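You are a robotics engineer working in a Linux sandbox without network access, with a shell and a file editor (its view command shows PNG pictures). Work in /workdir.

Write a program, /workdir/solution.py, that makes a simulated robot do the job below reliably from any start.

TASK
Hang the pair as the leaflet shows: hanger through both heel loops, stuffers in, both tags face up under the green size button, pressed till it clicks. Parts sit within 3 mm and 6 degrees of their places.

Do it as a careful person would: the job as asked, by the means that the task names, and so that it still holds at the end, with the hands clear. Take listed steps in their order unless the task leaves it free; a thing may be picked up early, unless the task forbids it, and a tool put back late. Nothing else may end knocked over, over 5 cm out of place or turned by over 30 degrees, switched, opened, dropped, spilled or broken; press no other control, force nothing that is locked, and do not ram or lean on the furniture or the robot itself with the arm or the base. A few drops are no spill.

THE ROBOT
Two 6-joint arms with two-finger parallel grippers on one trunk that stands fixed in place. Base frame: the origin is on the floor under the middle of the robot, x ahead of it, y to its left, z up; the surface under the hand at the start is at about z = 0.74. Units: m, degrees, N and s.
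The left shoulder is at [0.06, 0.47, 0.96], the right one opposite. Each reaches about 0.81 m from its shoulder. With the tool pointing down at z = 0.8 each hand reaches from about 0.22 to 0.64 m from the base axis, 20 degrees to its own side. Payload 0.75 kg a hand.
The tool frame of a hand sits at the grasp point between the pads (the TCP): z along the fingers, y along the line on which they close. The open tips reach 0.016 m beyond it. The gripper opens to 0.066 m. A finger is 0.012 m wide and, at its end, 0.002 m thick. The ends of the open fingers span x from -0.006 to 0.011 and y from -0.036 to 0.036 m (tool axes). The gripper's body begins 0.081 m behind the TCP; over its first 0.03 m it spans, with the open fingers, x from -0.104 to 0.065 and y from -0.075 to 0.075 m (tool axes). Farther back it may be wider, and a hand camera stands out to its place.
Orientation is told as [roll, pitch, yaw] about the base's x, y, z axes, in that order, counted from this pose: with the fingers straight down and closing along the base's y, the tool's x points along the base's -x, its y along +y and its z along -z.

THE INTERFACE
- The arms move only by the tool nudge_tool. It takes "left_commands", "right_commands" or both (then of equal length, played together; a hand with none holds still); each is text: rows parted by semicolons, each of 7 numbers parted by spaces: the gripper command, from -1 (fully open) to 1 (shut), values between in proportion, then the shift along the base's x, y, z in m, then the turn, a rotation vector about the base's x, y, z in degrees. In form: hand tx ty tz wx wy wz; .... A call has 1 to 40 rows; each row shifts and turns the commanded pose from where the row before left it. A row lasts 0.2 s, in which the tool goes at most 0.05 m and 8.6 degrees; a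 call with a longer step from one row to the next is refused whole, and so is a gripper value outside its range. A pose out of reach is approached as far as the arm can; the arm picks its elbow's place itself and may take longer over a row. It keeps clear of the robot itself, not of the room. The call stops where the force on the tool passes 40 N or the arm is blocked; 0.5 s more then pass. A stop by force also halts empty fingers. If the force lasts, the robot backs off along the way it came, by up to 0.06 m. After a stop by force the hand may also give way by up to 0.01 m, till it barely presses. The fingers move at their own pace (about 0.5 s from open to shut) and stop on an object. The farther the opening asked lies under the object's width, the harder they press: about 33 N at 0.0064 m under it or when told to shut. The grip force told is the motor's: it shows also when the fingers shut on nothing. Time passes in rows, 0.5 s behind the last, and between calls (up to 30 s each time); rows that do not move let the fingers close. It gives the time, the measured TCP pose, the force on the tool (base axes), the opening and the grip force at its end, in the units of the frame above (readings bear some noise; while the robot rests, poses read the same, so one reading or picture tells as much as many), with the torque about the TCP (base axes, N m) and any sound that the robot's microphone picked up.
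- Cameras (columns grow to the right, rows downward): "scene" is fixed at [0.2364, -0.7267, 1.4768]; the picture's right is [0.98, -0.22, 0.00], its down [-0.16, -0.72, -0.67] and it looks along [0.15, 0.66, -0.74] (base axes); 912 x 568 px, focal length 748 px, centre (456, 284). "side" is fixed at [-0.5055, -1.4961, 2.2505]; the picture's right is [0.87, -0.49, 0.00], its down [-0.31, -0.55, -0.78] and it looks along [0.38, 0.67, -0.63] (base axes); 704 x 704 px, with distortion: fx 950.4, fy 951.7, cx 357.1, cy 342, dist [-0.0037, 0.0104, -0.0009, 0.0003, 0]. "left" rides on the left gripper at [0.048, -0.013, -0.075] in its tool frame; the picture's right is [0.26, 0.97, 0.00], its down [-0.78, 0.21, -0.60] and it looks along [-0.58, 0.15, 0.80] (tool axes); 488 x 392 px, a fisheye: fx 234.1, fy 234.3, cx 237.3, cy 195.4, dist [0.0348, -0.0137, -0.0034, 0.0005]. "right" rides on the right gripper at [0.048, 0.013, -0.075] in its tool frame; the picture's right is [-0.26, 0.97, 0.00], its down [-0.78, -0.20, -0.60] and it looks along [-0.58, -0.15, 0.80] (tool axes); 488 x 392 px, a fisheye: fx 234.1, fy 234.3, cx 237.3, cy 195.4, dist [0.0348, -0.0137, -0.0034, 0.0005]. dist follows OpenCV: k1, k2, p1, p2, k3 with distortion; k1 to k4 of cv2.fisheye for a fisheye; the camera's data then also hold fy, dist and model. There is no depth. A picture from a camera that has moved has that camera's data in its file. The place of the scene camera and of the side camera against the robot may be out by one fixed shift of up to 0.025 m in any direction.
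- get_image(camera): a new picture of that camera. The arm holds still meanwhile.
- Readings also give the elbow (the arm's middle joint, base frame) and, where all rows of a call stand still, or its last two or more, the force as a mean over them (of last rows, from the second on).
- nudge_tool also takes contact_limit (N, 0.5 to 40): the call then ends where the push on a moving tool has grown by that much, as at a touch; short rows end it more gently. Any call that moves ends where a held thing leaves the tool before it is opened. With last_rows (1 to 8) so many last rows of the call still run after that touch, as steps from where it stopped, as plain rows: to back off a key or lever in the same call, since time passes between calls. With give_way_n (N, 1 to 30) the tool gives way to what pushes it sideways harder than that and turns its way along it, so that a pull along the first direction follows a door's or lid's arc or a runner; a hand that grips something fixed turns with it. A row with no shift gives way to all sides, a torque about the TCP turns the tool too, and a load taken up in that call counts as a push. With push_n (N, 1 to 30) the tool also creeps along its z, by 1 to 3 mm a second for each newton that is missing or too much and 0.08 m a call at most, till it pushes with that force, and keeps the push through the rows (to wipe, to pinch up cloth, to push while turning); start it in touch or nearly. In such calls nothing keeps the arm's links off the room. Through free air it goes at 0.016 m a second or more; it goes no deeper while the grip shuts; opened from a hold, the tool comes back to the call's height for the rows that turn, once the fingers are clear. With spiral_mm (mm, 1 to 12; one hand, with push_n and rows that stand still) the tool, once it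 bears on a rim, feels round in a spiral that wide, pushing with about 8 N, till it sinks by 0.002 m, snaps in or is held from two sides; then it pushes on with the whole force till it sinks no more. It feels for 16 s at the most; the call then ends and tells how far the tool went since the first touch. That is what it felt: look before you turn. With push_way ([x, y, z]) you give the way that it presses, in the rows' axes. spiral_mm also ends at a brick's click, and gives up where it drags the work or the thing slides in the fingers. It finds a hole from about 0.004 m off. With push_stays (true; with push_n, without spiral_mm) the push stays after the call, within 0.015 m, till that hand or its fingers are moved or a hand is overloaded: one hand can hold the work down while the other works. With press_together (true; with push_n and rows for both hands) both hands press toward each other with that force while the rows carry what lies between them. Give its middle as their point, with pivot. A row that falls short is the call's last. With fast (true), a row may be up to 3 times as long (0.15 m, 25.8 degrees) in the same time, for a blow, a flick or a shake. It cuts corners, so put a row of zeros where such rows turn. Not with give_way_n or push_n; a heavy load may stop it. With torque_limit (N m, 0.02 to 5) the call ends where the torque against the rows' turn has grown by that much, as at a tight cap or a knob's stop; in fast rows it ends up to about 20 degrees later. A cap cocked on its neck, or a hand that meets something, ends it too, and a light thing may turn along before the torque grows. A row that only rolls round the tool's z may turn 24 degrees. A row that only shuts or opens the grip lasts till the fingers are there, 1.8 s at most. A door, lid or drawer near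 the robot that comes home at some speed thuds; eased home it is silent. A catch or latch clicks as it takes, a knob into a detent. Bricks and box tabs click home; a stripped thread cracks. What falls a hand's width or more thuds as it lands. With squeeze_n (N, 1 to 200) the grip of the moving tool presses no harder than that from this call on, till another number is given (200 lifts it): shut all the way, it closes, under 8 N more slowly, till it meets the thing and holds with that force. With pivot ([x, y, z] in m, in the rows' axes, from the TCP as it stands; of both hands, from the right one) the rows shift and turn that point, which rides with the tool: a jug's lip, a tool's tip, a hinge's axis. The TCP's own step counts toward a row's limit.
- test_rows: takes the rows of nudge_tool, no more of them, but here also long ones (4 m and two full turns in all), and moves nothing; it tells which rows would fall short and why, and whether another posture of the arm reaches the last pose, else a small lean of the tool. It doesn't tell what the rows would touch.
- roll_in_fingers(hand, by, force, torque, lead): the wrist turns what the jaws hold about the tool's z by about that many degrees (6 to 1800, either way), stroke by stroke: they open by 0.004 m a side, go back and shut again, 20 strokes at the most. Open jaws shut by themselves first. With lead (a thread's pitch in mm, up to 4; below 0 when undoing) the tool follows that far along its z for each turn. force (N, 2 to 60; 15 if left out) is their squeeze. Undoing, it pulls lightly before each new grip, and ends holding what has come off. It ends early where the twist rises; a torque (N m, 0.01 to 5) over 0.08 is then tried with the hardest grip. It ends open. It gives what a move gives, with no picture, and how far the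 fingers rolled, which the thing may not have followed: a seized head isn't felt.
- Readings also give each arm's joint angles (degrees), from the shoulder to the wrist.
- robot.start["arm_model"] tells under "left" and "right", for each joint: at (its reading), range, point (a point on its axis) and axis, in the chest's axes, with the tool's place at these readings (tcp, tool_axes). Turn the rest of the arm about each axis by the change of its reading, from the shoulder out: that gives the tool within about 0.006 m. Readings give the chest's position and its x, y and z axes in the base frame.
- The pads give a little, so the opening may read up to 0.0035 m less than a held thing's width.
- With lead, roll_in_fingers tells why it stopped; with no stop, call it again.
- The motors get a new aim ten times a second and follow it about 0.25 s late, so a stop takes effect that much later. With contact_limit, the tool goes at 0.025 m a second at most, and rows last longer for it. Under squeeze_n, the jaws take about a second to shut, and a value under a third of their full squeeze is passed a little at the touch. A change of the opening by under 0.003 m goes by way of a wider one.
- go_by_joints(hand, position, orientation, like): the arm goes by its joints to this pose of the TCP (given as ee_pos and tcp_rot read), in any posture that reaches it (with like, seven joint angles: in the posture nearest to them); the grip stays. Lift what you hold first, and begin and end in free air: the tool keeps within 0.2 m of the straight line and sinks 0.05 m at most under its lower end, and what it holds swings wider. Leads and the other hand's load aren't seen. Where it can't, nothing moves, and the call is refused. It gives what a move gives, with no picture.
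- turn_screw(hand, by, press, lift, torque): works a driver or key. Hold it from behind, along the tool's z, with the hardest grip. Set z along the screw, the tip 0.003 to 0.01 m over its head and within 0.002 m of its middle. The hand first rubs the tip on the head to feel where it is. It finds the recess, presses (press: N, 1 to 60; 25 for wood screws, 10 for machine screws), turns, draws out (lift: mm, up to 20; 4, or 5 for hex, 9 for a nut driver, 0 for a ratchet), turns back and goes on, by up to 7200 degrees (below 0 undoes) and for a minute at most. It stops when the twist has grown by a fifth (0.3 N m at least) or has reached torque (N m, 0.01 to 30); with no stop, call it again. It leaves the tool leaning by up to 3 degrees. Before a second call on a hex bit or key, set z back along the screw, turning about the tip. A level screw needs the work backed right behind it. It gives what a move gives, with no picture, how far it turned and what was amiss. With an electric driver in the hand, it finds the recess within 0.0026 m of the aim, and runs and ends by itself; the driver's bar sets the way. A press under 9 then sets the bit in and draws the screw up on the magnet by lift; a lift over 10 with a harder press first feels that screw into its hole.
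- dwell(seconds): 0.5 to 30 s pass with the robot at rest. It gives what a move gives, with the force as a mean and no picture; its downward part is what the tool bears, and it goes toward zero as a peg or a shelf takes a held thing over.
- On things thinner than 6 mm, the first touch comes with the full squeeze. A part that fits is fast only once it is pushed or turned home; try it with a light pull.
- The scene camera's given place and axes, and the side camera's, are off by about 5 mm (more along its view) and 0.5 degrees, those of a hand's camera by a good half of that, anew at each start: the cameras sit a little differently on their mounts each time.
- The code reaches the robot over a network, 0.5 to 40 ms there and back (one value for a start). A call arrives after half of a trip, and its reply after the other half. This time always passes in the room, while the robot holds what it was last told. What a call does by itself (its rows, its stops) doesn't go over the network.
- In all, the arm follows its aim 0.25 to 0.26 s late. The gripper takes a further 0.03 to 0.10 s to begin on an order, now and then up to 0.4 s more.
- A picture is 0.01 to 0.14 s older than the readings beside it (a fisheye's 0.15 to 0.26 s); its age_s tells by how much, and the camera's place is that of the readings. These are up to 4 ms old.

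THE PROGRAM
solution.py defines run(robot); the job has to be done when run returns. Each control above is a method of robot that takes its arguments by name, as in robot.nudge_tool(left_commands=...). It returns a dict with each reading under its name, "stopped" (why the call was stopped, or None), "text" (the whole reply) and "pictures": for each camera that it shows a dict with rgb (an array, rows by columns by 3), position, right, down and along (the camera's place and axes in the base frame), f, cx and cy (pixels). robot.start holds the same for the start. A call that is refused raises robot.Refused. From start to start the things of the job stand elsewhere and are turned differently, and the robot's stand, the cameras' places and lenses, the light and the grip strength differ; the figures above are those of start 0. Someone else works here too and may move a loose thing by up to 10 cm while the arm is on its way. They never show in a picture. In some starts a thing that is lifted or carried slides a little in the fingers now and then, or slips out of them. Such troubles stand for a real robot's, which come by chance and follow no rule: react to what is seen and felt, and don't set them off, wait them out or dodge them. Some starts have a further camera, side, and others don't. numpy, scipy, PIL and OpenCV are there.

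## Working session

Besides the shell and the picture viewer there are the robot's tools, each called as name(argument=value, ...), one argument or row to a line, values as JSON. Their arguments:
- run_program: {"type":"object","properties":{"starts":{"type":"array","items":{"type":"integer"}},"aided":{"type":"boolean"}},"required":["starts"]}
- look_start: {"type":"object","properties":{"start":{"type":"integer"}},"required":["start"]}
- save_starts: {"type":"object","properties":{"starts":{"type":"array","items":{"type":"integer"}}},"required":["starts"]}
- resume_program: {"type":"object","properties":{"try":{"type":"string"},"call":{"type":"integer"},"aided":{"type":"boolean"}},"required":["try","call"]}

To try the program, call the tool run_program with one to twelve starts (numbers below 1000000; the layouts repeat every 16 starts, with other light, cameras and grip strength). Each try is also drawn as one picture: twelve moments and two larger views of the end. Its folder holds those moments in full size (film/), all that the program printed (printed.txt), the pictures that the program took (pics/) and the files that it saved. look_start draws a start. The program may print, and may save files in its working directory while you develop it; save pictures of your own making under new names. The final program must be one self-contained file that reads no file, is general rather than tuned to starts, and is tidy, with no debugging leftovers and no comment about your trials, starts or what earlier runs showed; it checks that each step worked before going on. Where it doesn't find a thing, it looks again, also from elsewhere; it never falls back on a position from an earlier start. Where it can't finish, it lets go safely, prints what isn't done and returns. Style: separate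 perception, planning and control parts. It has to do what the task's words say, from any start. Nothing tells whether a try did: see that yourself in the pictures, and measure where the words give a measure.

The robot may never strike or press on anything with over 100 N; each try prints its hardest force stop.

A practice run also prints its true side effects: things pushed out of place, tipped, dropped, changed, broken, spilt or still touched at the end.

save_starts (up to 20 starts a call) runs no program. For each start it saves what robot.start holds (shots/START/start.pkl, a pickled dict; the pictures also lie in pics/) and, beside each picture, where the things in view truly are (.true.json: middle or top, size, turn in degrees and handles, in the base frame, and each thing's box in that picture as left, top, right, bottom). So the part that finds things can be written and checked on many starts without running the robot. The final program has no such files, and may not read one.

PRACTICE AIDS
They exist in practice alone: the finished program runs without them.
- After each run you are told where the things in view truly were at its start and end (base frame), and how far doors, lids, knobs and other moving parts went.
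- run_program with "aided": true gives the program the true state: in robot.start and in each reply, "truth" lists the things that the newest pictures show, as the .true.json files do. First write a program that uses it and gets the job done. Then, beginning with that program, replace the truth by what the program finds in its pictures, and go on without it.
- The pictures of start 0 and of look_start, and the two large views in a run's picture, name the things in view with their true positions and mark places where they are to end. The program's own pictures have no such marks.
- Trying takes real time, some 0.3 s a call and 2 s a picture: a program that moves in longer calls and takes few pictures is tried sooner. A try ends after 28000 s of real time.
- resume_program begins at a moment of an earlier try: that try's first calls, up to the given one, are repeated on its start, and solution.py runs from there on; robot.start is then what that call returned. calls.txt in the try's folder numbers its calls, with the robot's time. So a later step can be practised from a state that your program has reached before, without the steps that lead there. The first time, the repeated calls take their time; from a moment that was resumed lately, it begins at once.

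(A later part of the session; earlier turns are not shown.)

```bash
cd /workdir && cat src/60_plan.py
```

```text
# ======================================================================================
# Planning: room for the hand
# ======================================================================================

FINE_GRID = Grid(2 * MM)
FINGER_POINTS = FINGERS[1].surface(3.5 * MM)
HAND_POINTS = HAND.surface(10 * MM)


def finger_points(gap):
    """Points all over both fingers, in the tool frame."""
    one = FINGER_POINTS + (0, gap / 2, 0)
    return np.vstack([one, one * (1, -1, 1)])


def apply_each(poses, points):
    return points @ poses[..., :3, :3].swapaxes(-1, -2) + poses[..., None, :3, 3]


class Obstacles:
    """A height map of bodies, given as (kind, pose), and of a scene's unknown things and the
    deck; grown by a few margins."""

    MARGINS = np.array([0, 2, 4, 8, 14, 22]) * MM

    def __init__(self, bodies, scene=None):
        heights = np.zeros(FINE_GRID.shape, np.float32)
        if scene:
            others = scene.table.heights()
            others[SEARCH_GRID.centres(0)[:, 0].reshape(others.shape) < DECK_EDGE] = DECK_TOP
            heights = cv2.resize(np.float32(np.where(others > TABLE_Z, others, 0)), FINE_GRID.shape[::-1],
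                                 interpolation=cv2.INTER_NEAREST)
        for kind, pose in bodies:
            points = apply(pose, kind.skin)
            np.maximum.at(heights, FINE_GRID.index(points), np.float32(points[:, 2]))
        self.layers = []
        for margin in self.MARGINS:
            disc = cv2.getStructuringElement(cv2.MORPH_ELLIPSE, (2 * round(margin / FINE_GRID.cell) + 1,) * 2)
            self.layers.append(cv2.dilate(heights, disc) + margin)

    def room(self, points):
        """The widest margin that each set of points keeps from the obstacles; negative if none."""
        cells = FINE_GRID.index(points)
        room = np.full(points.shape[:-2], -MM)
        for margin, layer in zip(self.MARGINS, self.layers):
            room = np.where(np.all(points[..., 2] > layer[cells], axis=-1), margin, room)
        return room

    def priced(self, room, prices):
        """The price of each room, from those of touching and of each margin."""
        return np.array(prices)[np.searchsorted(self.MARGINS, room + 1e-9)]

    def passage_cost(self, clouds):
        """What the tightness of a move through these sets of points costs.  It is infinite if they
        touch something, other than in getting out of a tight start."""
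        room = np.minimum(self.room(clouds), clouds[..., 2].min(axis=-1) - TABLE_Z + 5 * MM)
        costs = self.priced(room, (np.inf, 30, 16, 8, 3, 1, 0))
        costs[:min(len(costs) // 4, np.argmax(room >= 0))] = 60
        return costs.max() + 0.15 * costs.sum()

    def hand_cost(self, poses, gap):
        """What the tightness of a hand at these poses costs; infinite where it would touch."""
        body, fingers = apply_each(poses, HAND_POINTS), apply_each(poses, finger_points(gap))
        tips = finger_points(gap)[:, 2] > 0
        rooms = [np.minimum(self.room(body), body[..., 2].min(axis=-1) - TABLE_Z),
                 self.room(fingers[..., ~tips, :]), self.room(fingers[..., tips, :])]
        prices = [(np.inf, np.inf, 14, 5, 1.5, 0.2, 0), (np.inf, 14, 4, 1.5, 0.3, 0, 0), (np.inf, 3, 1, 0.4, 0.1, 0, 0)]
        total = sum(map(self.priced, rooms, prices))
        return np.where(fingers[..., 2].min(axis=-1) > TABLE_Z - 1.5 * MM, total, np.inf)


def standing_bodies(scene, without=()):
    """The things that stand about; a lost one counts where it was last seen."""
    return [(thing.kind, thing.pose) for thing in scene.things if not thing.held and thing not in without]


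# ======================================================================================
# Planning: paths, as joint readings for each row of a call
# ======================================================================================

def eased(twist, step):
    """Shares of a move, slow at both ends, in rows of about that length at most."""
    length = max(np.linalg.norm(twist[:3]) / step, np.linalg.norm(twist[3:]) / min(7 * DEG, 10 * step))
    even = np.linspace(0, 1, max(2, math.ceil(1.3 * length + 1)))[1:]
    return even - 0.5 * np.sin(2 * math.pi * even) / (2 * math.pi)


def straight_path(tool, start, end, step):
    twist = twist_between(start, end)
    return tool.readings_for(np.array([twisted(start, share * twist) for share in eased(twist, step)]))


def paced(tool, course, step):
    """Rows along a finely sampled course of readings, slow at both ends."""
    poses = np.array([tool.pose_at(row) for row in course])
    twists = np.array([twist_between(a, b) for a, b in zip(poses, poses[1:])])
    lengths = np.maximum(np.linalg.norm(twists[:, :3], axis=1), np.linalg.norm(twists[:, 3:], axis=1) * step / (7 * DEG))
    run = np.r_[0, np.cumsum(lengths + 1e-9)]
    marks = run[-1] * eased(np.r_[run[-1], np.zeros(5)], step)
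    return np.array([np.interp(marks, run, joint) for joint in course.T]).T


def headroom(tool, pose):
    """How far the hand can go straight up from a pose."""
    heights = np.arange(0.005, 0.36, 0.005)
    blocked = joint_room(tool.readings_for(np.array([raised(pose, height) for height in heights]))) < -3 * DEG
    return 0.005 * np.argmax(np.r_[blocked, True])


def crossing(tool, start, end, bow, roll_timing):
    """The readings of a swing with all joints turning evenly, but for the wrist's roll, which may
    come early or late.  Its middle is bowed outward and upward by so much."""
    first, last = tool.readings_for(start), tool.readings_for(end)
    shares = np.linspace(0, 1, 8 + int(np.abs(last - first).sum() / (3 * DEG)))
    course = first + np.outer(shares, last - first)
    course[:, 5] = np.interp(shares, roll_timing, (first[5], last[5]))
    poses = np.array([tool.pose_at(row) for row in course])
    outward = np.c_[np.cos(course[:, 0]), np.sin(course[:, 0]), 0 * shares]
    poses[:, :3, 3] += np.minimum(1, 1.3 * np.sin(math.pi * shares))[:, None] * (bow[0] * outward + bow[1] * UP)
    return tool.readings_for(poses), poses


def free_path(scene, tool, end, step=0.03):
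    """Straight up, across and straight down to a pose, by the way that is best for being short
    and low and for keeping the hand and its load clear; None if every way touches something."""
    obstacles, load = Obstacles(standing_bodies(scene), scene), scene.load_of(tool)
    points = np.vstack([HAND_POINTS, finger_points(tool.gap)[::3]] + ([apply(load.local, load.kind.hull)] if load else []))
    ends = np.array([tool.pose, end])
    levels = ends[:, 2, 3].min() + np.arange(0, 0.3, 0.025)
    lifts = np.unique(np.clip(levels[:, None] - ends[:, 2, 3], 0, [headroom(tool, pose) for pose in ends]), axis=0)
    bows = itertools.product((0, -0.05, -0.1, -0.16, 0.05), (0, 0.05, 0.11))
    ways = [(8 * lift.max() + 9 * np.abs(bow).sum() + 0.8 * (timing != (0, 1)), lift, bow, timing)
            for lift, bow, timing in itertools.product(lifts, bows, ((0, 1), (0, 0.45), (0.55, 1)))]
    least, best = np.inf, None
    for cost, lift, bow, timing in sorted(ways, key=lambda way: way[0]):
        if cost >= least:
            break
        course, poses = crossing(tool, *map(raised, ends, lift), bow, timing)
        if joint_room(course).min() >= min(-4 * DEG, joint_room(course[[0, -1]]).min() - DEG):
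            cost += obstacles.passage_cost(apply_each(poses, points))
            least, best = min((least, best), (cost, (course, poses)), key=lambda option: option[0])
    if best is None:
        return None
    course, poses = best
    up, down = (straight_path(tool, a, b, 0.7 * step)[:None if np.abs(a - b).max() > MM else 0]
                for a, b in ((ends[0], poses[0]), (poses[-1], end)))
    return np.vstack([up, paced(tool, course, step), down])


def parking_pose(tool):
    """Folded over the deck, out of the other arm's way and of the cameras' sight."""
    return tool.pose_at(np.array([-80 * tool.linkage.side, -25, 122, 0, 83, 0]) * DEG)


def lookout_pose(tool, spot, height=0.2):
    """A pose from which the hand's camera sees a spot of the table, or None."""
    away = spot[:2] - tool.linkage.shoulder[:2]
    heading = math.atan2(away[1], away[0])
    for pitch, back in itertools.product((0, -15, -30), (0.05, 0.1, 0.15, 0.2, 0.25)):
        pose = frame((*(spot[:2] - back * unit(away)), TABLE_Z + height),
                     rot_z(heading) @ rot_y(pitch * DEG) @ TOOL_DOWN)
        if joint_room(tool.readings_for(pose)) > 5 * DEG and back >= -0.004 * pitch:
            return pose
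    return None


# ======================================================================================
# Planning: grasps
# ======================================================================================

@dataclass
class Grasp:
    """The tool's pose in a part's frame, the part's width there, how wide to open for it, and
    whether the fingertips must bear on what the part lies on."""
    pose: np.ndarray
    width: float
    opening: float
    cost: float
    on_surface: bool = False


def pinch(x, z, heading, pitch, roll, width, spare, cost=0.0):
    """A grasp with the middle of the fingertips at (x, 0, z) in the part's frame; in millimetres
    and degrees.  A negative pitch leans the hand toward its camera."""
    turn = rot_z(heading * DEG) @ rot_x(roll * DEG) @ rot_y(pitch * DEG) @ TOOL_DOWN
    pose = frame(np.array([x, 0, z]) * MM - turn @ FINGERTIP, turn)
    return Grasp(pose, width * MM, min(FULL_GAP, (width + 2 * spare) * MM),
                 cost + (pitch / 25) ** 2 + (roll / 6) ** 2)


def shows_point(grasp, point):
    """Whether a point of the part (millimetres) lies within the hand camera's picture."""
    seen = apply(inverse(grasp.pose), np.array(point) * MM) - (0.048, 0, -0.075)
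    return -100 * DEG < math.atan2(seen[0], seen[2]) < 2 * DEG


def grasps_of(kind):
    pitches, headings = range(-55, 46, 5) if kind.lying_height else range(-45, 41, 5), range(0, 360, 15)

    def sine(degrees):
        return abs(math.sin(degrees * DEG))

    if kind is HANGER:
        return [pinch(-28.1, 7 + 4 * sine(pitch), heading, pitch, 0, 6.8, 7, 0.5 * sine(heading) ** 2)
                for heading in headings for pitch in pitches]
    if kind is BUTTON:
        return ([pinch(0, 6 + 3 * sine(pitch), heading, pitch, 0, 18.6, 7) for heading in headings for pitch in pitches]
                + [pinch(0, 9.5, heading, pitch, 0, 18.6, 4, 2) for heading in range(0, 360, 5) for pitch in (-55, -50, 45)])
    if kind is STUFFER:
        return [pinch(0, 52, heading, pitch, roll, 39.6 if heading % 180 else 30.8, 5, 0.5 * bool(heading % 180))
                for heading in (0, 90, 180, 270) for pitch in pitches for roll in (-8, 0, 8)]
    if kind in SHOES:
        grasps = [pinch(x, z, heading, pitch, roll, 58, 8, (64 - x) / 20 + (z - 48) / 5)
                  for x, z in ((48, 48), (56, 48), (64, 48), (40, 55), (52, 55))
                  for heading in (0, 180) for pitch in range(-60, 36, 5) for roll in range(-15, 16, 5)]
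        grasps += [pinch(x, z, slant + 90 - 90 * flip, -flip * pitch, flip * math.copysign(roll, slant), 58, 8,
                         (64 - x) / 20 + (z - 48) / 5 + (slant / 13) ** 2)
                   for x, z in ((38, 51), (42, 55)) for slant in (-22, -12, 12, 22) for flip in (1, -1)
                   for pitch in range(20, 46, 5) for roll in (0, 5, 10, 15)]
        for grasp in grasps:
            grasp.cost += 0 if shows_point(grasp, (0, 0, 72)) else 2.5
        return [grasp for grasp in grasps if apply(grasp.pose, [0, 0, -0.015])[0] < 0.071]
    overhanging = [pinch(x, -3 - 20 * sine(roll), heading, pitch, roll, 40, 4, abs(roll) / 4 - (x + 36) / 15)
                   for x in (-36, -41) for heading in (0, 180) for pitch in pitches for roll in (-8, -4, 0, 4, 8)]
    return overhanging + [replace(pinch(x, 1.8 + 5 * sine(pitch), heading, pitch, 0, 40, 4, 5 + abs(pitch) / 4),
                                  on_surface=True)
                          for x in (-36, -24) for heading in (0, 180) for pitch in range(-20, 21, 5)]


GRASPS = {kind: grasps_of(kind) for kind in (HANGER, STUFFER, BUTTON) + SHOES + TAGS}


def reach_cost(tool, poses):
    """What nearness to the joints' limits costs at these tool poses; infinite beyond them.
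    A nearly straight elbow makes the hand unsteady."""
    readings = tool.readings_for(poses)
    room, bend = joint_room(readings), readings[..., 2] - JOINT_LOW[2]
    cost = 3 * np.maximum(1 - room / (14 * DEG), 0) ** 2 + 7 * np.maximum(1 - bend / (50 * DEG), 0) ** 2
    return np.where(room > 0, cost, np.inf)


def standing_cost(tool, kind, poses, obstacles, wanted=True):
    """For each (wanted) grasp of a kind, the cost of holding the part at the worst of these poses."""
    grasps = GRASPS[kind]
    hands = np.array(poses)[:, None] @ np.array([grasp.pose for grasp in grasps])
    lifted = hands.copy()
    lifted[..., 2, 3] += 0.03
    cost = np.where(wanted, np.maximum(reach_cost(tool, hands), reach_cost(tool, lifted)).max(axis=0), np.inf)
    openings = np.array([grasp.opening for grasp in grasps])
    for opening in np.unique(openings):
        chosen = np.isfinite(cost) & (openings == opening)
        if chosen.any():
            cost[chosen] += obstacles.hand_cost(hands[:, chosen], opening).max(axis=0)
    return cost


def picking_cost(tool, kind, pose, obstacles):
    return standing_cost(tool, kind, [pose], obstacles) + [grasp.cost for grasp in GRASPS[kind]]


# ======================================================================================
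# Planning: where the parts go, and how they get there
# ======================================================================================

@dataclass
class Goal:
    """A part's place on a base (None for the room), and the shifts from it, in the base's axes,
    by way of which the part comes in."""
    base: Thing
    local: np.ndarray
    approach: np.ndarray = field(default_factory=lambda: np.array([(0, 0, 20), (0, 0, 4)]) * MM)

    @property
    def pose(self):
        return self.local if self.base is None else self.base.pose @ self.local

    def off(self, shift):
        """The pose moved by a shift in the base's axes."""
        return shifted(self.pose, shift if self.base is None else self.base.pose[:3, :3] @ shift)

    def track(self):
        """The poses that the part passes at its lowest."""
        entry = self.approach[0] * (1, 1, 0)
        return [self.off(share * entry) for share in ((1, 0.5, 0) if entry.any() else (0,))]

    def variants(self, kind):
        """The same place with the part turned in each way that makes no difference."""
        count = min(24, round(2 * math.pi / kind.period))
        return [Goal(self.base, self.local @ flat(0, 0, 0, 2 * math.pi * k / count), self.approach)
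                for k in range(count)]

    def shifts_left(self, thing):
        """The shifts that a thing has yet to pass; fewer if it already is on the way in, or seated."""
        offset = apply(self.local, (inverse(self.pose) @ thing.pose)[:3, 3]) - self.local[:3, 3]
        entry = self.approach[1]
        aside = offset - entry * np.clip(offset @ entry / (entry @ entry), 0, 1)
        if self.base is None or np.linalg.norm(aside) > 8 * MM or max(self.miss(thing)[1:]) > 25 * DEG:
            return self.approach
        if np.linalg.norm(offset) > 8 * MM:
            return self.approach[1:]
        return self.approach[:0] if offset[2] < 4 * MM < self.approach[-1, 2] else self.approach[-1:]

    def offset(self, thing):
        """Where a thing's middle is, from where it should be."""
        return thing.middle - apply(self.pose, thing.kind.mesh.centre)

    def miss(self, thing):
        """How far a thing is from the place: its middle's distance, its turn and its tilt."""
        error = inverse(self.pose) @ thing.pose
        return np.linalg.norm(self.offset(thing)), abs(wrap(yaw_of(error), thing.kind.period)), tilt_of(error)


@dataclass(eq=False)
class Step:
    """A step of the leaflet: a kind of part, its place on the jig, the step that it rests on."""
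    kind: Kind
    on_jig: np.ndarray
    base: "Step"
    approach: list
    thing: Thing = None

    def planned_goal(self, scene):
        return Goal(scene.one(JIG), self.on_jig, np.array(self.approach) * MM)

    def goal(self, scene):
        """The place as it follows from where the base truly lies.  The hanger has play on its
        pins; the tags keep square to the jig."""
        if self.base is None:
            return self.planned_goal(scene)
        base, local = self.base.thing, inverse(self.base.on_jig) @ self.on_jig
        if base.kind is HANGER:
            local = local @ flat(0, 0, 0, -yaw_of(inverse(scene.one(JIG).pose) @ base.pose))
        return Goal(base, local, np.array(self.approach) * MM)


def leaflet_steps():
    def from_above(*heights):
        return [(0, 0, height) for height in heights]

    hanger = Step(HANGER, place(0, 0, 70), None, from_above(36, 14))
    shoes = [Step(kind, place(18, 43 * side, 0), None,
                  [(2, 30 * side, 82), (2, 30 * side, 30), (-1, 29 * side, 2.5), (-1, 14 * side, 2.5), (0, 0, 2.5)])
             for kind, side in zip(SHOES, (1, -1))]
    stuffers = [Step(STUFFER, shoe.on_jig @ place(47.5, 0, 22.5), shoe, from_above(76, 56, 9)) for shoe in shoes]
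    return [hanger, *shoes, *stuffers,
            Step(KRAFT_TAG, place(-28.1, 0, 74, -90), hanger, from_above(38, 20)),
            Step(BARCODE_TAG, place(-28.1, 0, 75, 90), hanger, from_above(38, 19)),
            Step(BUTTON, place(-28.1, 0, 76), hanger, from_above(36, 17))]


@dataclass
class Carry:
    """One pick and place."""
    thing: Thing
    tool: Tool
    grasp: Grasp
    goal: Goal
    cost: float


class Planner:
    """Chooses the next carry toward a step, minding the steps still to come."""

    EASY, RELAY = 7.0, 4.0

    def __init__(self, scene, steps):
        self.scene, self.steps = scene, steps
        self.failures = []

    def take_stock(self):
        """Notes for each step which part, if any, lies at or about its place."""
        for step in self.steps:
            step.thing = None
            for thing in self.scene.all(step.kind) if step.base is None or step.base.thing else ():
                goal = step.goal(self.scene)
                if thing.found and not thing.held and np.linalg.norm((inverse(goal.pose) @ thing.pose)[:3, 3]) < 0.016:
                    step.thing = thing
                    thing.attach(goal.base)

    def candidates(self, step):
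        """The things that could serve for a step."""
        if step.thing:
            return [step.thing]
        return [thing for thing in self.scene.all(step.kind) if all(other.thing is not thing for other in self.steps)]

    def is_loose(self, thing):
        return not thing.held and thing.kind is not JIG and all(step.thing is not thing for step in self.steps)

    def loose_things(self):
        return [thing for thing in self.scene.things if thing.found and thing.kind in GRASPS and self.is_loose(thing)]

    def open_steps(self):
        return [step for step in self.steps if step.thing is None]

    def zones(self, steps):
        return [(step.kind, pose) for step in steps for pose in step.planned_goal(self.scene).track()]

    def obstacles(self, without, extra=()):
        without = without + [rider for thing in without if thing for rider in self.scene.riders(thing)]
        return Obstacles(standing_bodies(self.scene, without) + list(extra), self.scene)

    def obstacles_at(self, step):
        """What will stand about when the time of that step has come."""
        earlier = [other for other in self.steps[:self.steps.index(step)] if other.thing is None]
        return self.obstacles(self.loose_things() + [step.thing],
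                              [(other.kind, other.planned_goal(self.scene).pose) for other in earlier])

    def distrust(self, thing, tool):
        """For each grasp, a cost for being like those with which this hand failed on the thing."""
        turns = np.array([grasp.pose[:3, :3] for grasp in GRASPS[thing.kind]])
        return sum(2.5 * (np.sum(turns * failure.grasp.pose[:3, :3], axis=(1, 2)) > 1 + 2 * math.cos(18 * DEG))
                   for failure in self.failures if failure.thing is thing and failure.tool is tool)

    def direct(self, thing, start, goal, obstacles, goal_obstacles):
        """The cheapest way for one hand to take a part from a pose to a goal, or None."""
        best, kind = None, thing.kind
        for tool in self.scene.tools.values():
            picking = picking_cost(tool, kind, start, obstacles) + self.distrust(thing, tool)
            for variant in goal.variants(kind):
                wanted = picking < (best.cost if best else np.inf)
                costs = picking + standing_cost(tool, kind, variant.track(), goal_obstacles, wanted)
                index = np.argmin(costs)
                cost = costs[index] + 0.1 * abs(wrap(yaw_of(variant.pose) - yaw_of(start)))
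                if cost < (best.cost if best else np.inf):
                    best = Carry(thing, tool, GRASPS[kind][index], variant, cost)
        return best

    def free_places(self, thing, obstacles):
        """Poses where a part can wait, a tag on a pedestal; and a cost for lying near other things."""
        scene, kind = self.scene, thing.kind
        if kind in TAGS:
            middle = flat(*kind.mesh.centre[:2])
            poses = np.array([scene.one(REST).pose @ ON_REST[tag] @ middle @ place(0, 0, 0, turn) @ inverse(middle)
                              for tag in TAGS for turn in range(0, 360, 15)])
            poses = poses[obstacles.room(apply_each(poses, kind.hull) + 4.3 * MM * UP) >= 4 * MM]
            return poses, np.zeros(len(poses))
        taken = (obstacles.layers[0][::2, ::2] > 0) | ~scene.table.support()
        distances = cv2.distanceTransform(np.uint8(~taken), cv2.DIST_L2, 5) * SEARCH_GRID.cell
        poses = np.array([flat(x, y, TABLE_Z, yaw) for x in np.arange(0.26, 0.66, 0.025)
                          for y in np.arange(-0.6, 0.6, 0.035) for yaw in np.arange(0, kind.period - 1e-9, 22.5 * DEG)])
        outline = cv2.convexHull(np.float32(kind.hull[:, :2]))[:, 0]
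        room = distances[SEARCH_GRID.index(apply_each(poses, np.vstack([level(outline, 0), kind.hull[::25]])))].min(axis=1)
        return poses[room > 0.015], 200 * np.maximum(0.032 - room[room > 0.015], 0)

    def relay(self, thing, step, waits):
        """The first leg of the cheapest way to a step's place by a free place, or None.  If the other
        hand goes on from there, it may set the part down once more for a better grasp.  A thing that
        waits keeps out of the way of the steps before its own."""
        kind, start, goal = thing.kind, thing.pose, step.planned_goal(self.scene)
        now, then = self.obstacles([thing]), self.obstacles_at(step)
        meanwhile = self.obstacles([thing], self.zones(self.open_steps())) if waits else now
        later = meanwhile if waits else then
        places, extra = self.free_places(thing, meanwhile)
        extra += sum(np.linalg.norm(places[:, :2, 3] - end[:2, 3], axis=1) for end in (start, goal.pose))
        hands = np.array([grasp.pose for grasp in GRASPS[kind]])
        own = np.array([grasp.cost for grasp in GRASPS[kind]])

        def estimate(tool, costs):
            """For each place, the cost of the best grasp that also reaches it."""
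            usable = np.argsort(costs)[:np.isfinite(costs).sum()]
            usable = usable[np.unique(np.geomspace(1, len(usable) + 1e-6, 50).astype(int)) - 1] if len(usable) else usable
            return (reach_cost(tool, places[:, None] @ hands[usable]) + costs[usable]).min(axis=1, initial=np.inf)

        tools = list(self.scene.tools.values())
        placing = [[own + standing_cost(tool, kind, variant.track(), then) for variant in goal.variants(kind)[:2]]
                   for tool in tools]
        regrasping = {tool: self.RELAY + 2 + np.min(costs) for tool, costs in zip(tools, placing)}
        other = dict(zip(tools, tools[::-1]))
        second = np.min([estimate(tool, costs) for tool, variants in zip(tools, placing) for costs in variants], 0)
        bounds = extra + np.min([estimate(tool, picking_cost(tool, kind, start, now))
                                 + np.minimum(second, estimate(other[tool], own) + regrasping[other[tool]])
                                 for tool in tools], 0)
        best = None
        for rank, index in enumerate(np.argsort(bounds)[:60]):
            if bounds[index] >= (best.cost - 0.5 if best else np.inf) or best and rank > 20:
                break
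            leg = self.direct(thing, start, Goal(None, places[index]), now, now)
            if leg:
                onward, partner = self.direct(thing, leg.goal.pose, goal, later, then), other[leg.tool]
                by_regrasping = picking_cost(partner, kind, leg.goal.pose, later).min() + regrasping[partner]
                cost = leg.cost + extra[index] + min(onward.cost if onward else np.inf, by_regrasping)
                best = replace(leg, cost=cost) if cost < (best.cost if best else np.inf) else best
        return best

    def placing_cost(self, thing, poses):
        """What it costs to bring a held thing to each of these poses, as it sits in the fingers."""
        hands = np.array(poses) @ inverse(thing.local)
        return reach_cost(thing.parent, hands) + self.obstacles([]).hand_cost(hands, thing.parent.gap + 0.01)

    def resting_place(self, thing):
        """The handiest free place for putting down a held thing, or None."""
        places, costs = self.free_places(thing, self.obstacles([]))
        costs += (reach_cost(thing.parent, places @ inverse(thing.local))
                  + 5 * np.linalg.norm(places[:, :3, 3] - thing.pose[:3, 3], axis=1))
        places, costs = (array[np.argsort(costs)[:60]] for array in (places, costs))
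        costs = costs + self.placing_cost(thing, places) if len(places) else costs
        return Goal(None, places[np.argmin(costs)]) if np.isfinite(costs).any() else None

    def landings(self, thing):
        """Poses on top of other things in which a part may have landed, falling from where it is."""
        heights, poses = self.obstacles([thing]).layers[0], []
        for x, y in itertools.product((0, -0.02, 0.02), repeat=2):
            pose = settled(shifted(thing.pose, (x, y, 0)), np.eye(4))
            z = np.percentile(heights[FINE_GRID.index(apply(pose, thing.kind.hull))], 75)
            if TABLE_Z + 3 * MM < z < thing.pose[2, 3] + 0.01:
                poses.append(raised(pose, z))
        return poses

    def ease_of_picking(self, thing, obstacles):
        return min(picking_cost(tool, thing.kind, thing.pose, obstacles).min() for tool in self.scene.tools.values())

    def crowding(self, thing):
        """The loose neighbour that makes a thing hard to pick up, if there is one."""
        cost = self.ease_of_picking(thing, self.obstacles([thing]))
        for other in self.loose_things() if cost > self.EASY else ():
            if other is not thing and np.linalg.norm(other.middle - thing.middle) < 0.2:
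                if self.ease_of_picking(thing, self.obstacles([thing, other])) < cost - 6:
                    return other
        return None

    def in_the_way(self, thing, step):
        """A loose thing that lies where the step's part must go, or that it would hem in."""
        goal = step.planned_goal(self.scene)
        zone = Obstacles(self.zones([step]))
        for other in self.loose_things():
            if other is thing or np.linalg.norm(other.middle - apply(goal.pose, step.kind.mesh.centre)) > 0.25:
                continue
            if step.kind in SHOES and zone.room(apply(other.pose, other.kind.hull)) < 14 * MM:
                return other
            hemmed = self.ease_of_picking(other, self.obstacles([other, thing], [(step.kind, goal.pose)]))
            if hemmed > self.EASY and hemmed > self.ease_of_picking(other, self.obstacles([other, thing])) + 6:
                return other
        return None

    def put_aside(self, thing, depth=2):
        """The carry that takes a thing, or first what hems it in, out of the way."""
        neighbour = depth and self.crowding(thing)
        carry = neighbour and self.put_aside(neighbour, depth - 1)
        return carry or self.relay(thing, [step for step in self.open_steps() if step.kind is thing.kind][-1], True)

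    def next_carry(self, step):
        """The next carry toward a step; None if there is no way."""
        options = []
        for thing in self.candidates(step):
            obstacles = self.obstacles([thing])
            carry = self.direct(thing, thing.pose, step.goal(self.scene), obstacles, obstacles)
            options.append((carry.cost if carry else np.inf, thing, carry))
        cost, thing, carry = min(options, key=lambda option: option[0])
        blocker = None if step.thing else self.in_the_way(thing, step) or self.crowding(thing)
        aside = blocker and self.put_aside(blocker)
        if aside or cost < self.EASY or step.thing:
            return aside or carry
        relay = self.relay(thing, step, False)
        return relay if relay and relay.cost + self.RELAY < cost else carry
```

```bash
cd /workdir && cat src/70_control.py && cat src/50_eyes.py
```

```text
# ======================================================================================
# Control: the arms
# ======================================================================================

class Setback(Exception):
    """A move did not turn out as planned; the job looks again and tries anew."""


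class Surprise(Setback):
    """Things do not lie as the plan took them to."""


class Slip(Setback):
    """A held part is no longer where it should be in the fingers."""


@dataclass
class Focus:
    """What counts in a move: a spot in the tool frame, and turns as they show this far from it."""
    spot: np.ndarray
    size: float = 36 * MM

    def weights(self, pose):
        """Turns a twist of the tool at this pose into the errors that count; height counts less."""
        return np.r_[1, 1, 0.55, [self.size] * 3][:, None] * lever(pose[:3, :3] @ self.spot)


ON_FINGERTIPS = Focus(FINGERTIP)


class Arm:
    """Moves one arm.  Its joints sag and stick: each follows only while its command leads it by
    more than a dead band, whose edges are modelled and then trimmed by the readings.  At rest
    the command lies in the middle of the band, where the joint does not creep."""

    GIVE = np.array([0.35, 0.165, 0.12, 0.6, 0.6, 0.6]) * DEG
    STICKING = np.array([0.08, 0.55, 0.36, 0.08, 0.12, 0.08]) * DEG
    STICKING_BY_LOAD = np.array([0, 0.07, 0, 0, 0, 0]) * DEG
    LEARNING = np.array([0.15, 0.45, 0.3, 0.15, 0.15, 0.15])
    SCATTER = np.array([0.03, 0.1, 0.15, 0.03, 0.03, 0.03]) * DEG
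    WIGGLE = np.array([0, 0.7, 0, 0, 0, 0]) * DEG
    OUT_OF_STEP = 0.6 * DEG

    def __init__(self, robot, scene, hand):
        self.robot, self.scene, self.hand, self.tool = robot, scene, hand, scene.tools[hand]
        self.command, self.trim = self.readings.copy(), np.zeros((2, 6))
        self.posture = list(robot.start[hand + "_joint angles"])
        self.grip, self.held_gap = -1.0, 0.0

    @property
    def readings(self):
        return self.tool.joints.readings

    def _command_for(self, readings, way):
        """At the edge of the band for joints that move this way, in its middle for those that rest."""
        torques = self.tool.linkage.weight_torques(readings)
        sticking = self.STICKING + self.STICKING_BY_LOAD * np.abs(torques)
        low, high = self.trim + (-sticking, sticking)
        return readings - self.GIVE * torques + (high + low) / 2 + way * (high - low) / 2

    def _call(self, control, **arguments):
        """Makes a call and takes in its readings.  Returns what went wrong, or None."""
        try:
            reply = control(**arguments)
        except self.robot.Refused as refusal:
            return str(refusal)
        self.scene.listen(reply["text"])
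        self.posture = list(reply[self.hand + "_joint angles"])
        for hand, tool in self.scene.tools.items():
            tool.read(read_pose(reply, hand))
            tool.gap = reply[hand + "_finger_gap"]
        return reply["stopped"]

    def hold_still(self):
        """Commands the present pose outright, as the robot changes its command at stops and limits."""
        command = self._command_for(self.readings, 0)
        pose = self.tool.linkage.forward(command)
        angles = Rotation.from_matrix(pose[:3, :3] @ TOOL_DOWN).as_euler("xyz", degrees=True)
        if not self._call(self.robot.go_by_joints, hand=self.hand, position=pose[:3, 3].tolist(),
                          orientation=angles.tolist(), like=self.posture):
            self.command = command

    def _send(self, commands, **options):
        """Sends joint commands as rows of tool motion."""
        rows, pose = [], self.tool.linkage.forward(self.command)
        for command in commands:
            twist = twist_between(pose, self.tool.linkage.forward(command))
            pose = twisted(pose, twist)
            parts = max(1, math.ceil(max(np.linalg.norm(twist[:3]) / 0.048, np.linalg.norm(twist[3:]) / (8.4 * DEG))))
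            numbers = np.r_[self.grip, twist[:3] / parts, twist[3:] / parts / DEG]
            rows += [" ".join("%.6f" % number for number in numbers)] * parts
        self.command = commands[-1]
        for first in range(0, len(rows), 40):
            text = "; ".join(rows[first:first + 40])
            trouble = self._call(self.robot.nudge_tool, **{self.hand + "_commands": text}, **options)
            if trouble:
                self.command = self.readings
                self.hold_still()
                raise Setback("the %s arm was stopped: %s" % (self.hand, trouble))

    def follow(self, path, learn=True):
        """Leads the joints along a path of readings.  Learning is for moves in free air."""
        aim, way, commands = self.readings, np.zeros(6), []
        for target in path:
            step = target - aim
            moves = np.abs(step) > np.where(step * way > 0, 0, 0.02 * DEG)
            way = np.where(moves, np.sign(step), way)
            if not commands and len(path) > 1:
                commands.append(self._command_for(aim, 0.8 * way))
            aim = np.where(moves, target, aim)
            commands.append(self._command_for(aim, way))
        # The robot passes over very small steps; a wiggle within the shoulder's band makes it take them.
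        rest = self._command_for(aim, 0)
        self._send(commands + ([commands[-1]] if way[1] else [commands[-1] - self.WIGGLE]) + [rest])
        if learn:
            error = aim - self.readings
            share = np.where([way < 0, way > 0], 1, np.where(self.STICKING > 0.3 * DEG, 0.3 * np.abs(way), 1))
            self.trim += self.LEARNING * share * np.clip(error, -self.OUT_OF_STEP, self.OUT_OF_STEP)
            self.trim = np.clip(self.trim, -1.2 * DEG, 1.2 * DEG)
            if np.abs(error).max() > self.OUT_OF_STEP or len(path) > 12:
                self.hold_still()

    def _fine_step(self, target, focus):
        """The joint step that best reaches the target.  The shoulder and the elbow move
        inexactly, so they stay put where the others can do without them."""
        jacobian = focus.weights(self.tool.pose) @ self.tool.linkage.jacobian(self.readings)
        error = jacobian @ (target - self.readings)
        doubt = (self.SCATTER * np.linalg.norm(jacobian, axis=0)) ** 2
        options = []
        for shoulder, elbow in itertools.product((0, 1), repeat=2):
            free = np.array([1, shoulder, elbow, 1, 1, 1])
            step = np.linalg.lstsq(jacobian * free, error, rcond=1e-9)[0] * free
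            options.append((np.sum((error - jacobian @ step) ** 2) + doubt @ free, step))
        return min(options, key=lambda option: option[0])[1]

    def distance_to(self, pose, focus=ON_FINGERTIPS):
        return np.linalg.norm(focus.weights(self.tool.pose) @ twist_between(self.tool.pose, pose))

    def reach(self, pose, tolerance, focus=ON_FINGERTIPS, step=8 * MM, tries=6, learn=True):
        """Goes straight to a pose and works off what the soft joints leave."""
        if joint_room(self.tool.readings_for(pose)) < -9 * DEG:
            raise Setback("a pose is out of the %s arm's reach" % self.hand)
        for _ in range(tries):
            distance = self.distance_to(pose, focus)
            if distance < tolerance:
                break
            if distance > 5 * MM:
                self.follow(straight_path(self.tool, self.tool.pose, pose, step), learn)
            else:
                self.follow([self.readings + self._fine_step(self.tool.readings_for(pose), focus)], learn)

    def travel(self, pose):
        """Goes to a pose over whatever is in between."""
        path = free_path(self.scene, self.tool, pose)
        if path is None:
            raise Setback("the %s hand has no free path" % self.hand)
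        self.follow(path)

    def rise(self, height):
        """Goes up, drawing in where the arm is at its limit."""
        readings = self.tool.readings_for(raised(self.tool.pose, height))
        top = self.tool.pose_at(np.clip(readings, JOINT_LOW - 8 * DEG, JOINT_HIGH + 6 * DEG))
        self.follow(straight_path(self.tool, self.tool.pose, top, 12 * MM))

    def push_down(self, force):
        """Bears down on the fingertips with about that force, without pushing sideways."""
        wrench = np.r_[-force * UP, np.cross(self.tool.pose[:3, :3] @ FINGERTIP, -force * UP)]
        bend = self.GIVE * (self.tool.linkage.jacobian(self.readings).T @ wrench)
        goal = self._command_for(self.readings, np.clip(bend / (0.3 * DEG), -1, 1)) + bend
        self._send([(self.command + goal) / 2, goal])

    def open_to(self, gap):
        self.grip = 1 - 2 * gap / FULL_GAP
        self._send([self.command])

    def shut(self, force):
        self.grip = 1.0
        self._send([self.command] * 2, squeeze_n=force)

    def has_lost_its_load(self):
        return self.tool.gap < self.held_gap - max(2.5 * MM, 0.2 * self.held_gap)


# ======================================================================================
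# Perception: keeping the estimate up to date
# ======================================================================================

TABLE = flat(0, 0, TABLE_Z)


@dataclass
class Sighting:
    """A fit, with how it bears on the belief and the noise that comes on top of it."""
    fit: EdgeFit
    rows: np.ndarray
    noise: np.ndarray
    faintness: float = 0.0

    @property
    def good(self):
        return self.fit.merit + self.faintness > GOOD_MATCH and self.fit.surprise < 30

    @property
    def hidden(self):
        return self.fit.count < EdgeFit.FEWEST

    @property
    def refuted(self):
        """Whether much of the thing should show, and does not."""
        return not self.hidden and self.fit.score + self.faintness + 1.2 / math.sqrt(self.fit.count + 1) < 0.33


class Scene:
    """All that is known of the robot and the things."""

    def __init__(self, start):
        self.belief = Belief()
        self.tools = {hand: Tool(self.belief, hand, start) for hand in HANDS}
        self.cameras = {hand: tool.camera for hand, tool in self.tools.items()}
        for name, data in start["pictures"].items():
            if name not in HANDS:
                self.cameras[name] = Frame(self.belief, Picture(data).told_pose, sigmas(14, 0.6))
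        kinds = [JIG, REST, LEFT_SHOE, RIGHT_SHOE, HANGER, KRAFT_TAG, BARCODE_TAG, STUFFER, STUFFER, BUTTON]
        self.things = [Thing(self.belief, kind) for kind in kinds + OTHER_BUTTONS]
        for kind, pose in ON_REST.items():
            self.one(kind).reset(pose, sigmas((1.5, 1.5, 0.3), (0.3, 0.3, 2)), self.one(REST))
        self.table = TableMap()
        self.pictures = {}
        self.latched = False

    def listen(self, text):
        """Notes from a reply's sounds whether the button has clicked on, or has come off again."""
        for sound in re.findall(r"snap|click|pop", " ".join(re.findall(r"heard.*", text))):
            self.latched = sound != "pop"

    def one(self, kind):
        return self.all(kind)[0]

    def all(self, kind):
        return [thing for thing in self.things if thing.kind is kind]

    def robot_bodies(self, camera):
        """The robot's own parts that may hide something from a camera, in the room's frame."""
        bodies = [(DECK, np.eye(4))]
        for hand, tool in self.tools.items():
            bodies += [(mesh, tool.pose @ pose) for mesh, pose in tool.fingers(FINGER_MASKS)]
            if hand != camera:
                elbow, wrist, axes, _ = tool.linkage.chain(tool.joints.readings + tool.joints.offsets)
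                limbs = [tube(np.array(ends) / MM, 50, "unknown", axes[1])
                         for ends in ((tool.linkage.shoulder - 0.12 * UP, tool.linkage.shoulder),
                                      (tool.linkage.shoulder, elbow), (elbow, wrist))]
                bodies += [(HAND, tool.pose), (Mesh(limbs), np.eye(4))]
        return bodies

    def view(self, camera, without=()):
        picture, into = self.pictures[camera], inverse(self.cameras[camera].pose)
        bodies = [(thing.kind.mesh, thing.pose) for thing in self.things if thing.found and thing not in without]
        return View(picture, into @ TABLE, [(mesh, into @ pose) for mesh, pose in bodies + self.robot_bodies(camera)])

    def match(self, camera, view, item, mesh, roughness, leeway=0.0):
        """Fits a frame's mesh to a picture, starting from the estimate."""
        eye = self.cameras[camera]
        rows, guess = item.rows_from(eye), inverse(eye.pose) @ item.pose
        reach = np.linalg.norm(apply(guess, mesh.centre))
        noise = spread_about(frame(mesh.centre), np.repeat([0.5 * roughness + 0.001 * reach,
                                                            0.4 * roughness / mesh.radius + 0.1 * DEG], 3))
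        fit = best_fit(view, mesh, guess, self.belief.spread(rows) + noise + leeway, roughness)
        on_table = np.mean(np.r_[np.any(fit.outline.pairs == MATERIAL["table"], axis=1), 0])
        return Sighting(fit, rows, noise, item.kind.faintness * on_table if isinstance(item, Thing) else 0.0)

    def accept(self, sighting):
        if sighting.good:
            self.belief.observe(sighting.rows, sighting.fit.information, sighting.fit.pull, sighting.noise)
        return sighting

    def sight(self, camera, thing, may_have_moved=False):
        """Corrects the estimate by what a camera's last picture shows of a thing."""
        view, kind = self.view(camera, [thing]), thing.kind
        steady = self.match(camera, view, thing, kind.mesh, kind.roughness)
        if may_have_moved and not steady.hidden or steady.refuted and thing.kind is not JIG:
            moved = self.match(camera, view, thing, kind.mesh, kind.roughness, thing.leeway())
            gain = moved.fit.merit - steady.fit.merit
            if moved.good and (gain > 0.04 or gain > -0.01 and steady.fit.surprise > 16):
                thing.loosen(thing.leeway())
                return self.accept(moved)
        return self.accept(steady)

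    def sight_fingers(self, hand):
        """Finds where the camera sits on its hand from the outline of the open fingers."""
        tool = self.tools[hand]
        mesh = Mesh([mesh.placed(pose) for mesh, pose in tool.fingers(FINGERS)])
        backdrop = frame((0, 0, 0.3), rot_x(math.pi) @ rot_y(0.3))
        view = View(self.pictures[hand], backdrop, [])
        sighting = self.match(hand, view, tool, mesh, 0.15 * MM)
        if sighting.fit.merit > (GOOD_MATCH if tool.finger_fits else SURE_MATCH - 0.015 * tool.finger_looks):
            tool.finger_fits += self.accept(sighting).good
        tool.finger_looks += 1

    def take_in(self, camera, picture, watched=()):
        """Corrects the estimate by a new picture.  Returns the sighting of each thing tried;
        the watched things are those that may have moved."""
        self.pictures[camera] = picture
        if camera in HANDS:
            tool = self.tools[camera]
            if tool.finger_fits < 5 and not self.load_of(tool) and tool.gap > 0.015:
                self.sight_fingers(camera)
        into = inverse(self.cameras[camera].pose)

        def size(thing):
            """How large the thing looks; zero if it is out of the picture."""
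            middle = apply(into, thing.middle)
            angle = thing.kind.mesh.radius / np.linalg.norm(middle)
            return angle * (middle[2] > 0 and picture.shows(picture.project(middle[None]), -angle * picture.focal[0])[0])

        least = 0.06 if camera in HANDS else 0.0
        things = [thing for thing in self.things if thing.found and (thing in watched or size(thing) > least)]
        things.sort(key=lambda thing: (not thing.held, thing in watched, -size(thing)))
        return {thing: self.sight(camera, thing, thing in watched) for thing in things}

    def weigh_side(self, camera, shoe):
        """Adds what a picture tells of whether a shoe is the left one, and names both shoes anew."""
        view = self.view(camera, [shoe])
        left, right = (self.match(camera, view, shoe, kind.mesh, kind.roughness, 0.1 * shoe.leeway()).fit
                       for kind in SHOES)
        if max(left.merit, right.merit) > GOOD_MATCH:
            shoe.leftness += (left.score - right.score) * min(left.count, right.count)
        shoes = sorted(self.all(LEFT_SHOE) + self.all(RIGHT_SHOE), key=lambda thing: -thing.leftness)
        for thing, kind in zip(shoes, SHOES):
            thing.kind = kind

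    def load_of(self, tool):
        return next((thing for thing in self.things if thing.parent is tool), None)

    def riders(self, thing):
        """The things that lie on this one, directly or on each other."""
        direct = [other for other in self.things if other.parent is thing]
        return direct + [rider for other in direct for rider in self.riders(other)]

    def lose(self, thing):
        """The thing's pose is no longer known; what was held is taken to lie under the hand."""
        if thing.held:
            thing.reset(flat(*thing.pose[:2, 3], TABLE_Z, yaw_of(thing.pose)), np.zeros(6))
        for lost in [thing] + self.riders(thing):
            lost.found = False

    def refind_load(self, tool):
        """Looks for a held thing that has swung about the line between the fingertips."""
        thing = self.load_of(tool)
        view, pivot, local = self.view(tool.hand, [thing]), frame(FINGERTIP), thing.local
        trials = []
        for angle in np.arange(-60, 61, 10) * DEG:
            thing.local = pivot @ frame((0, 0, 0), rot_y(angle)) @ inverse(pivot) @ local
            fit = self.match(tool.hand, view, thing, thing.kind.mesh, thing.kind.roughness, 3 * thing.leeway()).fit
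            trials.append((fit.merit, tool.camera.local @ fit.pose))
        merit, best = max(trials, key=lambda trial: trial[0])
        thing.local = best if merit > GOOD_MATCH else local
        thing.loosen(thing.leeway() * (merit > GOOD_MATCH))
        return merit > GOOD_MATCH and self.sight(tool.hand, thing).good

    def follow_leads(self, thing, cameras):
        """Tries the likely poses of a lost thing in the last pictures of these cameras."""
        last, trials = (thing.local, np.zeros(6), thing.parent), []
        for (parent, local), name in itertools.product(thing.leads, cameras):
            thing.reset(local, np.zeros(6), parent)
            leeway = thing.level_spread(sigmas((6, 6, 3), (6, 6, 10)))
            fit = self.match(name, self.view(name), thing, thing.kind.mesh, thing.kind.roughness, leeway).fit
            trials.append((fit.merit - 0.6 / math.sqrt(fit.count + 1) - 0.003 * fit.surprise, name, parent, local, leeway))
        merit, name, parent, local, leeway = max(trials, key=lambda trial: trial[0])
        if merit < GOOD_MATCH + 0.05:
            thing.reset(*last)
            return False
        thing.reset(local, np.zeros(6), parent)
        thing.loosen(leeway)
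        self.confirm(thing, name, cameras)
        return True

    def confirm(self, thing, first, cameras):
        """A thing has been found by one camera; all of them refine its pose."""
        parts = [thing] + self.riders(thing)
        for part in parts:
            part.found, part.leads = True, []
        for name, part in itertools.product([first] + [name for name in cameras if name != first], parts):
            self.sight(name, part)

    def finds(self, thing, mesh, cameras):
        """Yields places on the table where a thing may be, as (merit, camera, pose, stance)."""
        kind = thing.kind
        for name in cameras:
            picture, camera, view = self.pictures[name], self.cameras[name].pose, self.view(name)
            alone = View(picture, view.ground, [])
            for spot in colour_spots(picture, camera, label_materials(view, camera), kind, 3):
                finds = []
                for stance, period in kind.stances()[:None if thing.may_have_toppled else 1]:
                    fit = fit_at_spot(view, camera, mesh, kind.roughness, stance, period, spot)
                    if fit.count > 0.4 * len(alone.outline(mesh, fit.pose)) and self.has_room(mesh, camera @ fit.pose):
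                        finds.append((fit.merit - 0.05 * (stance[2, 3] > 0), name, camera @ fit.pose, stance))
                yield from sorted(finds, key=lambda find: -find[0])[:1]

    def discover(self, thing, cameras):
        """Looks for a thing at its leads and all over the table, in the last pictures of these cameras."""
        self.lose(thing)
        if thing.leads and self.follow_leads(thing, cameras):
            return True
        mesh = Mesh([part.kind.mesh.placed(inverse(thing.pose) @ part.pose) for part in [thing] + self.riders(thing)])
        best = (GOOD_MATCH, None, None, None)
        for find in self.finds(thing, mesh, cameras):
            best = max(best, find, key=lambda one: one[0])
            if best[0] > SURE_MATCH:
                break
        _, name, pose, stance = best
        if name is None:
            return False
        thing.reset(inverse(self.cameras[name].pose) @ pose, sigmas(3, 3), self.cameras[name])
        thing.attach(None)
        self.set_on_table(thing, stance)
        self.confirm(thing, name, cameras)
        return True

    def has_room(self, mesh, pose):
        """Whether no other thing stands in the middle of this place."""
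        middle = apply(pose, mesh.centre)
        for other in self.things:
            corners = other.kind.mesh.vertices[:, :2]
            inside = apply(inverse(other.pose), middle)[:2]
            if other.found and not other.held and np.all((inside > corners.min(0)) & (inside < corners.max(0))):
                return False
        return True

    def set_on_table(self, thing, stance):
        """Takes in that the thing lies on the table in this stance."""
        twist = twist_between(thing.pose, settled(thing.pose, TABLE @ stance))
        information = np.diag([0, 0, 1, 1, 1, 0] / sigmas(0.2, 0.15) ** 2)
        thing.loosen(np.diag(sigmas(1, 0.5) ** 2))
        rows = np.kron(np.eye(2), thing.pose[:3, :3]) @ thing.rows()
        self.belief.observe(rows, information, information @ twist, np.zeros((6, 6)))

    def map_table(self, camera):
        picture, pose = self.pictures[camera], self.cameras[camera].pose
        self.table.add(picture, pose, label_materials(self.view(camera), pose))
```

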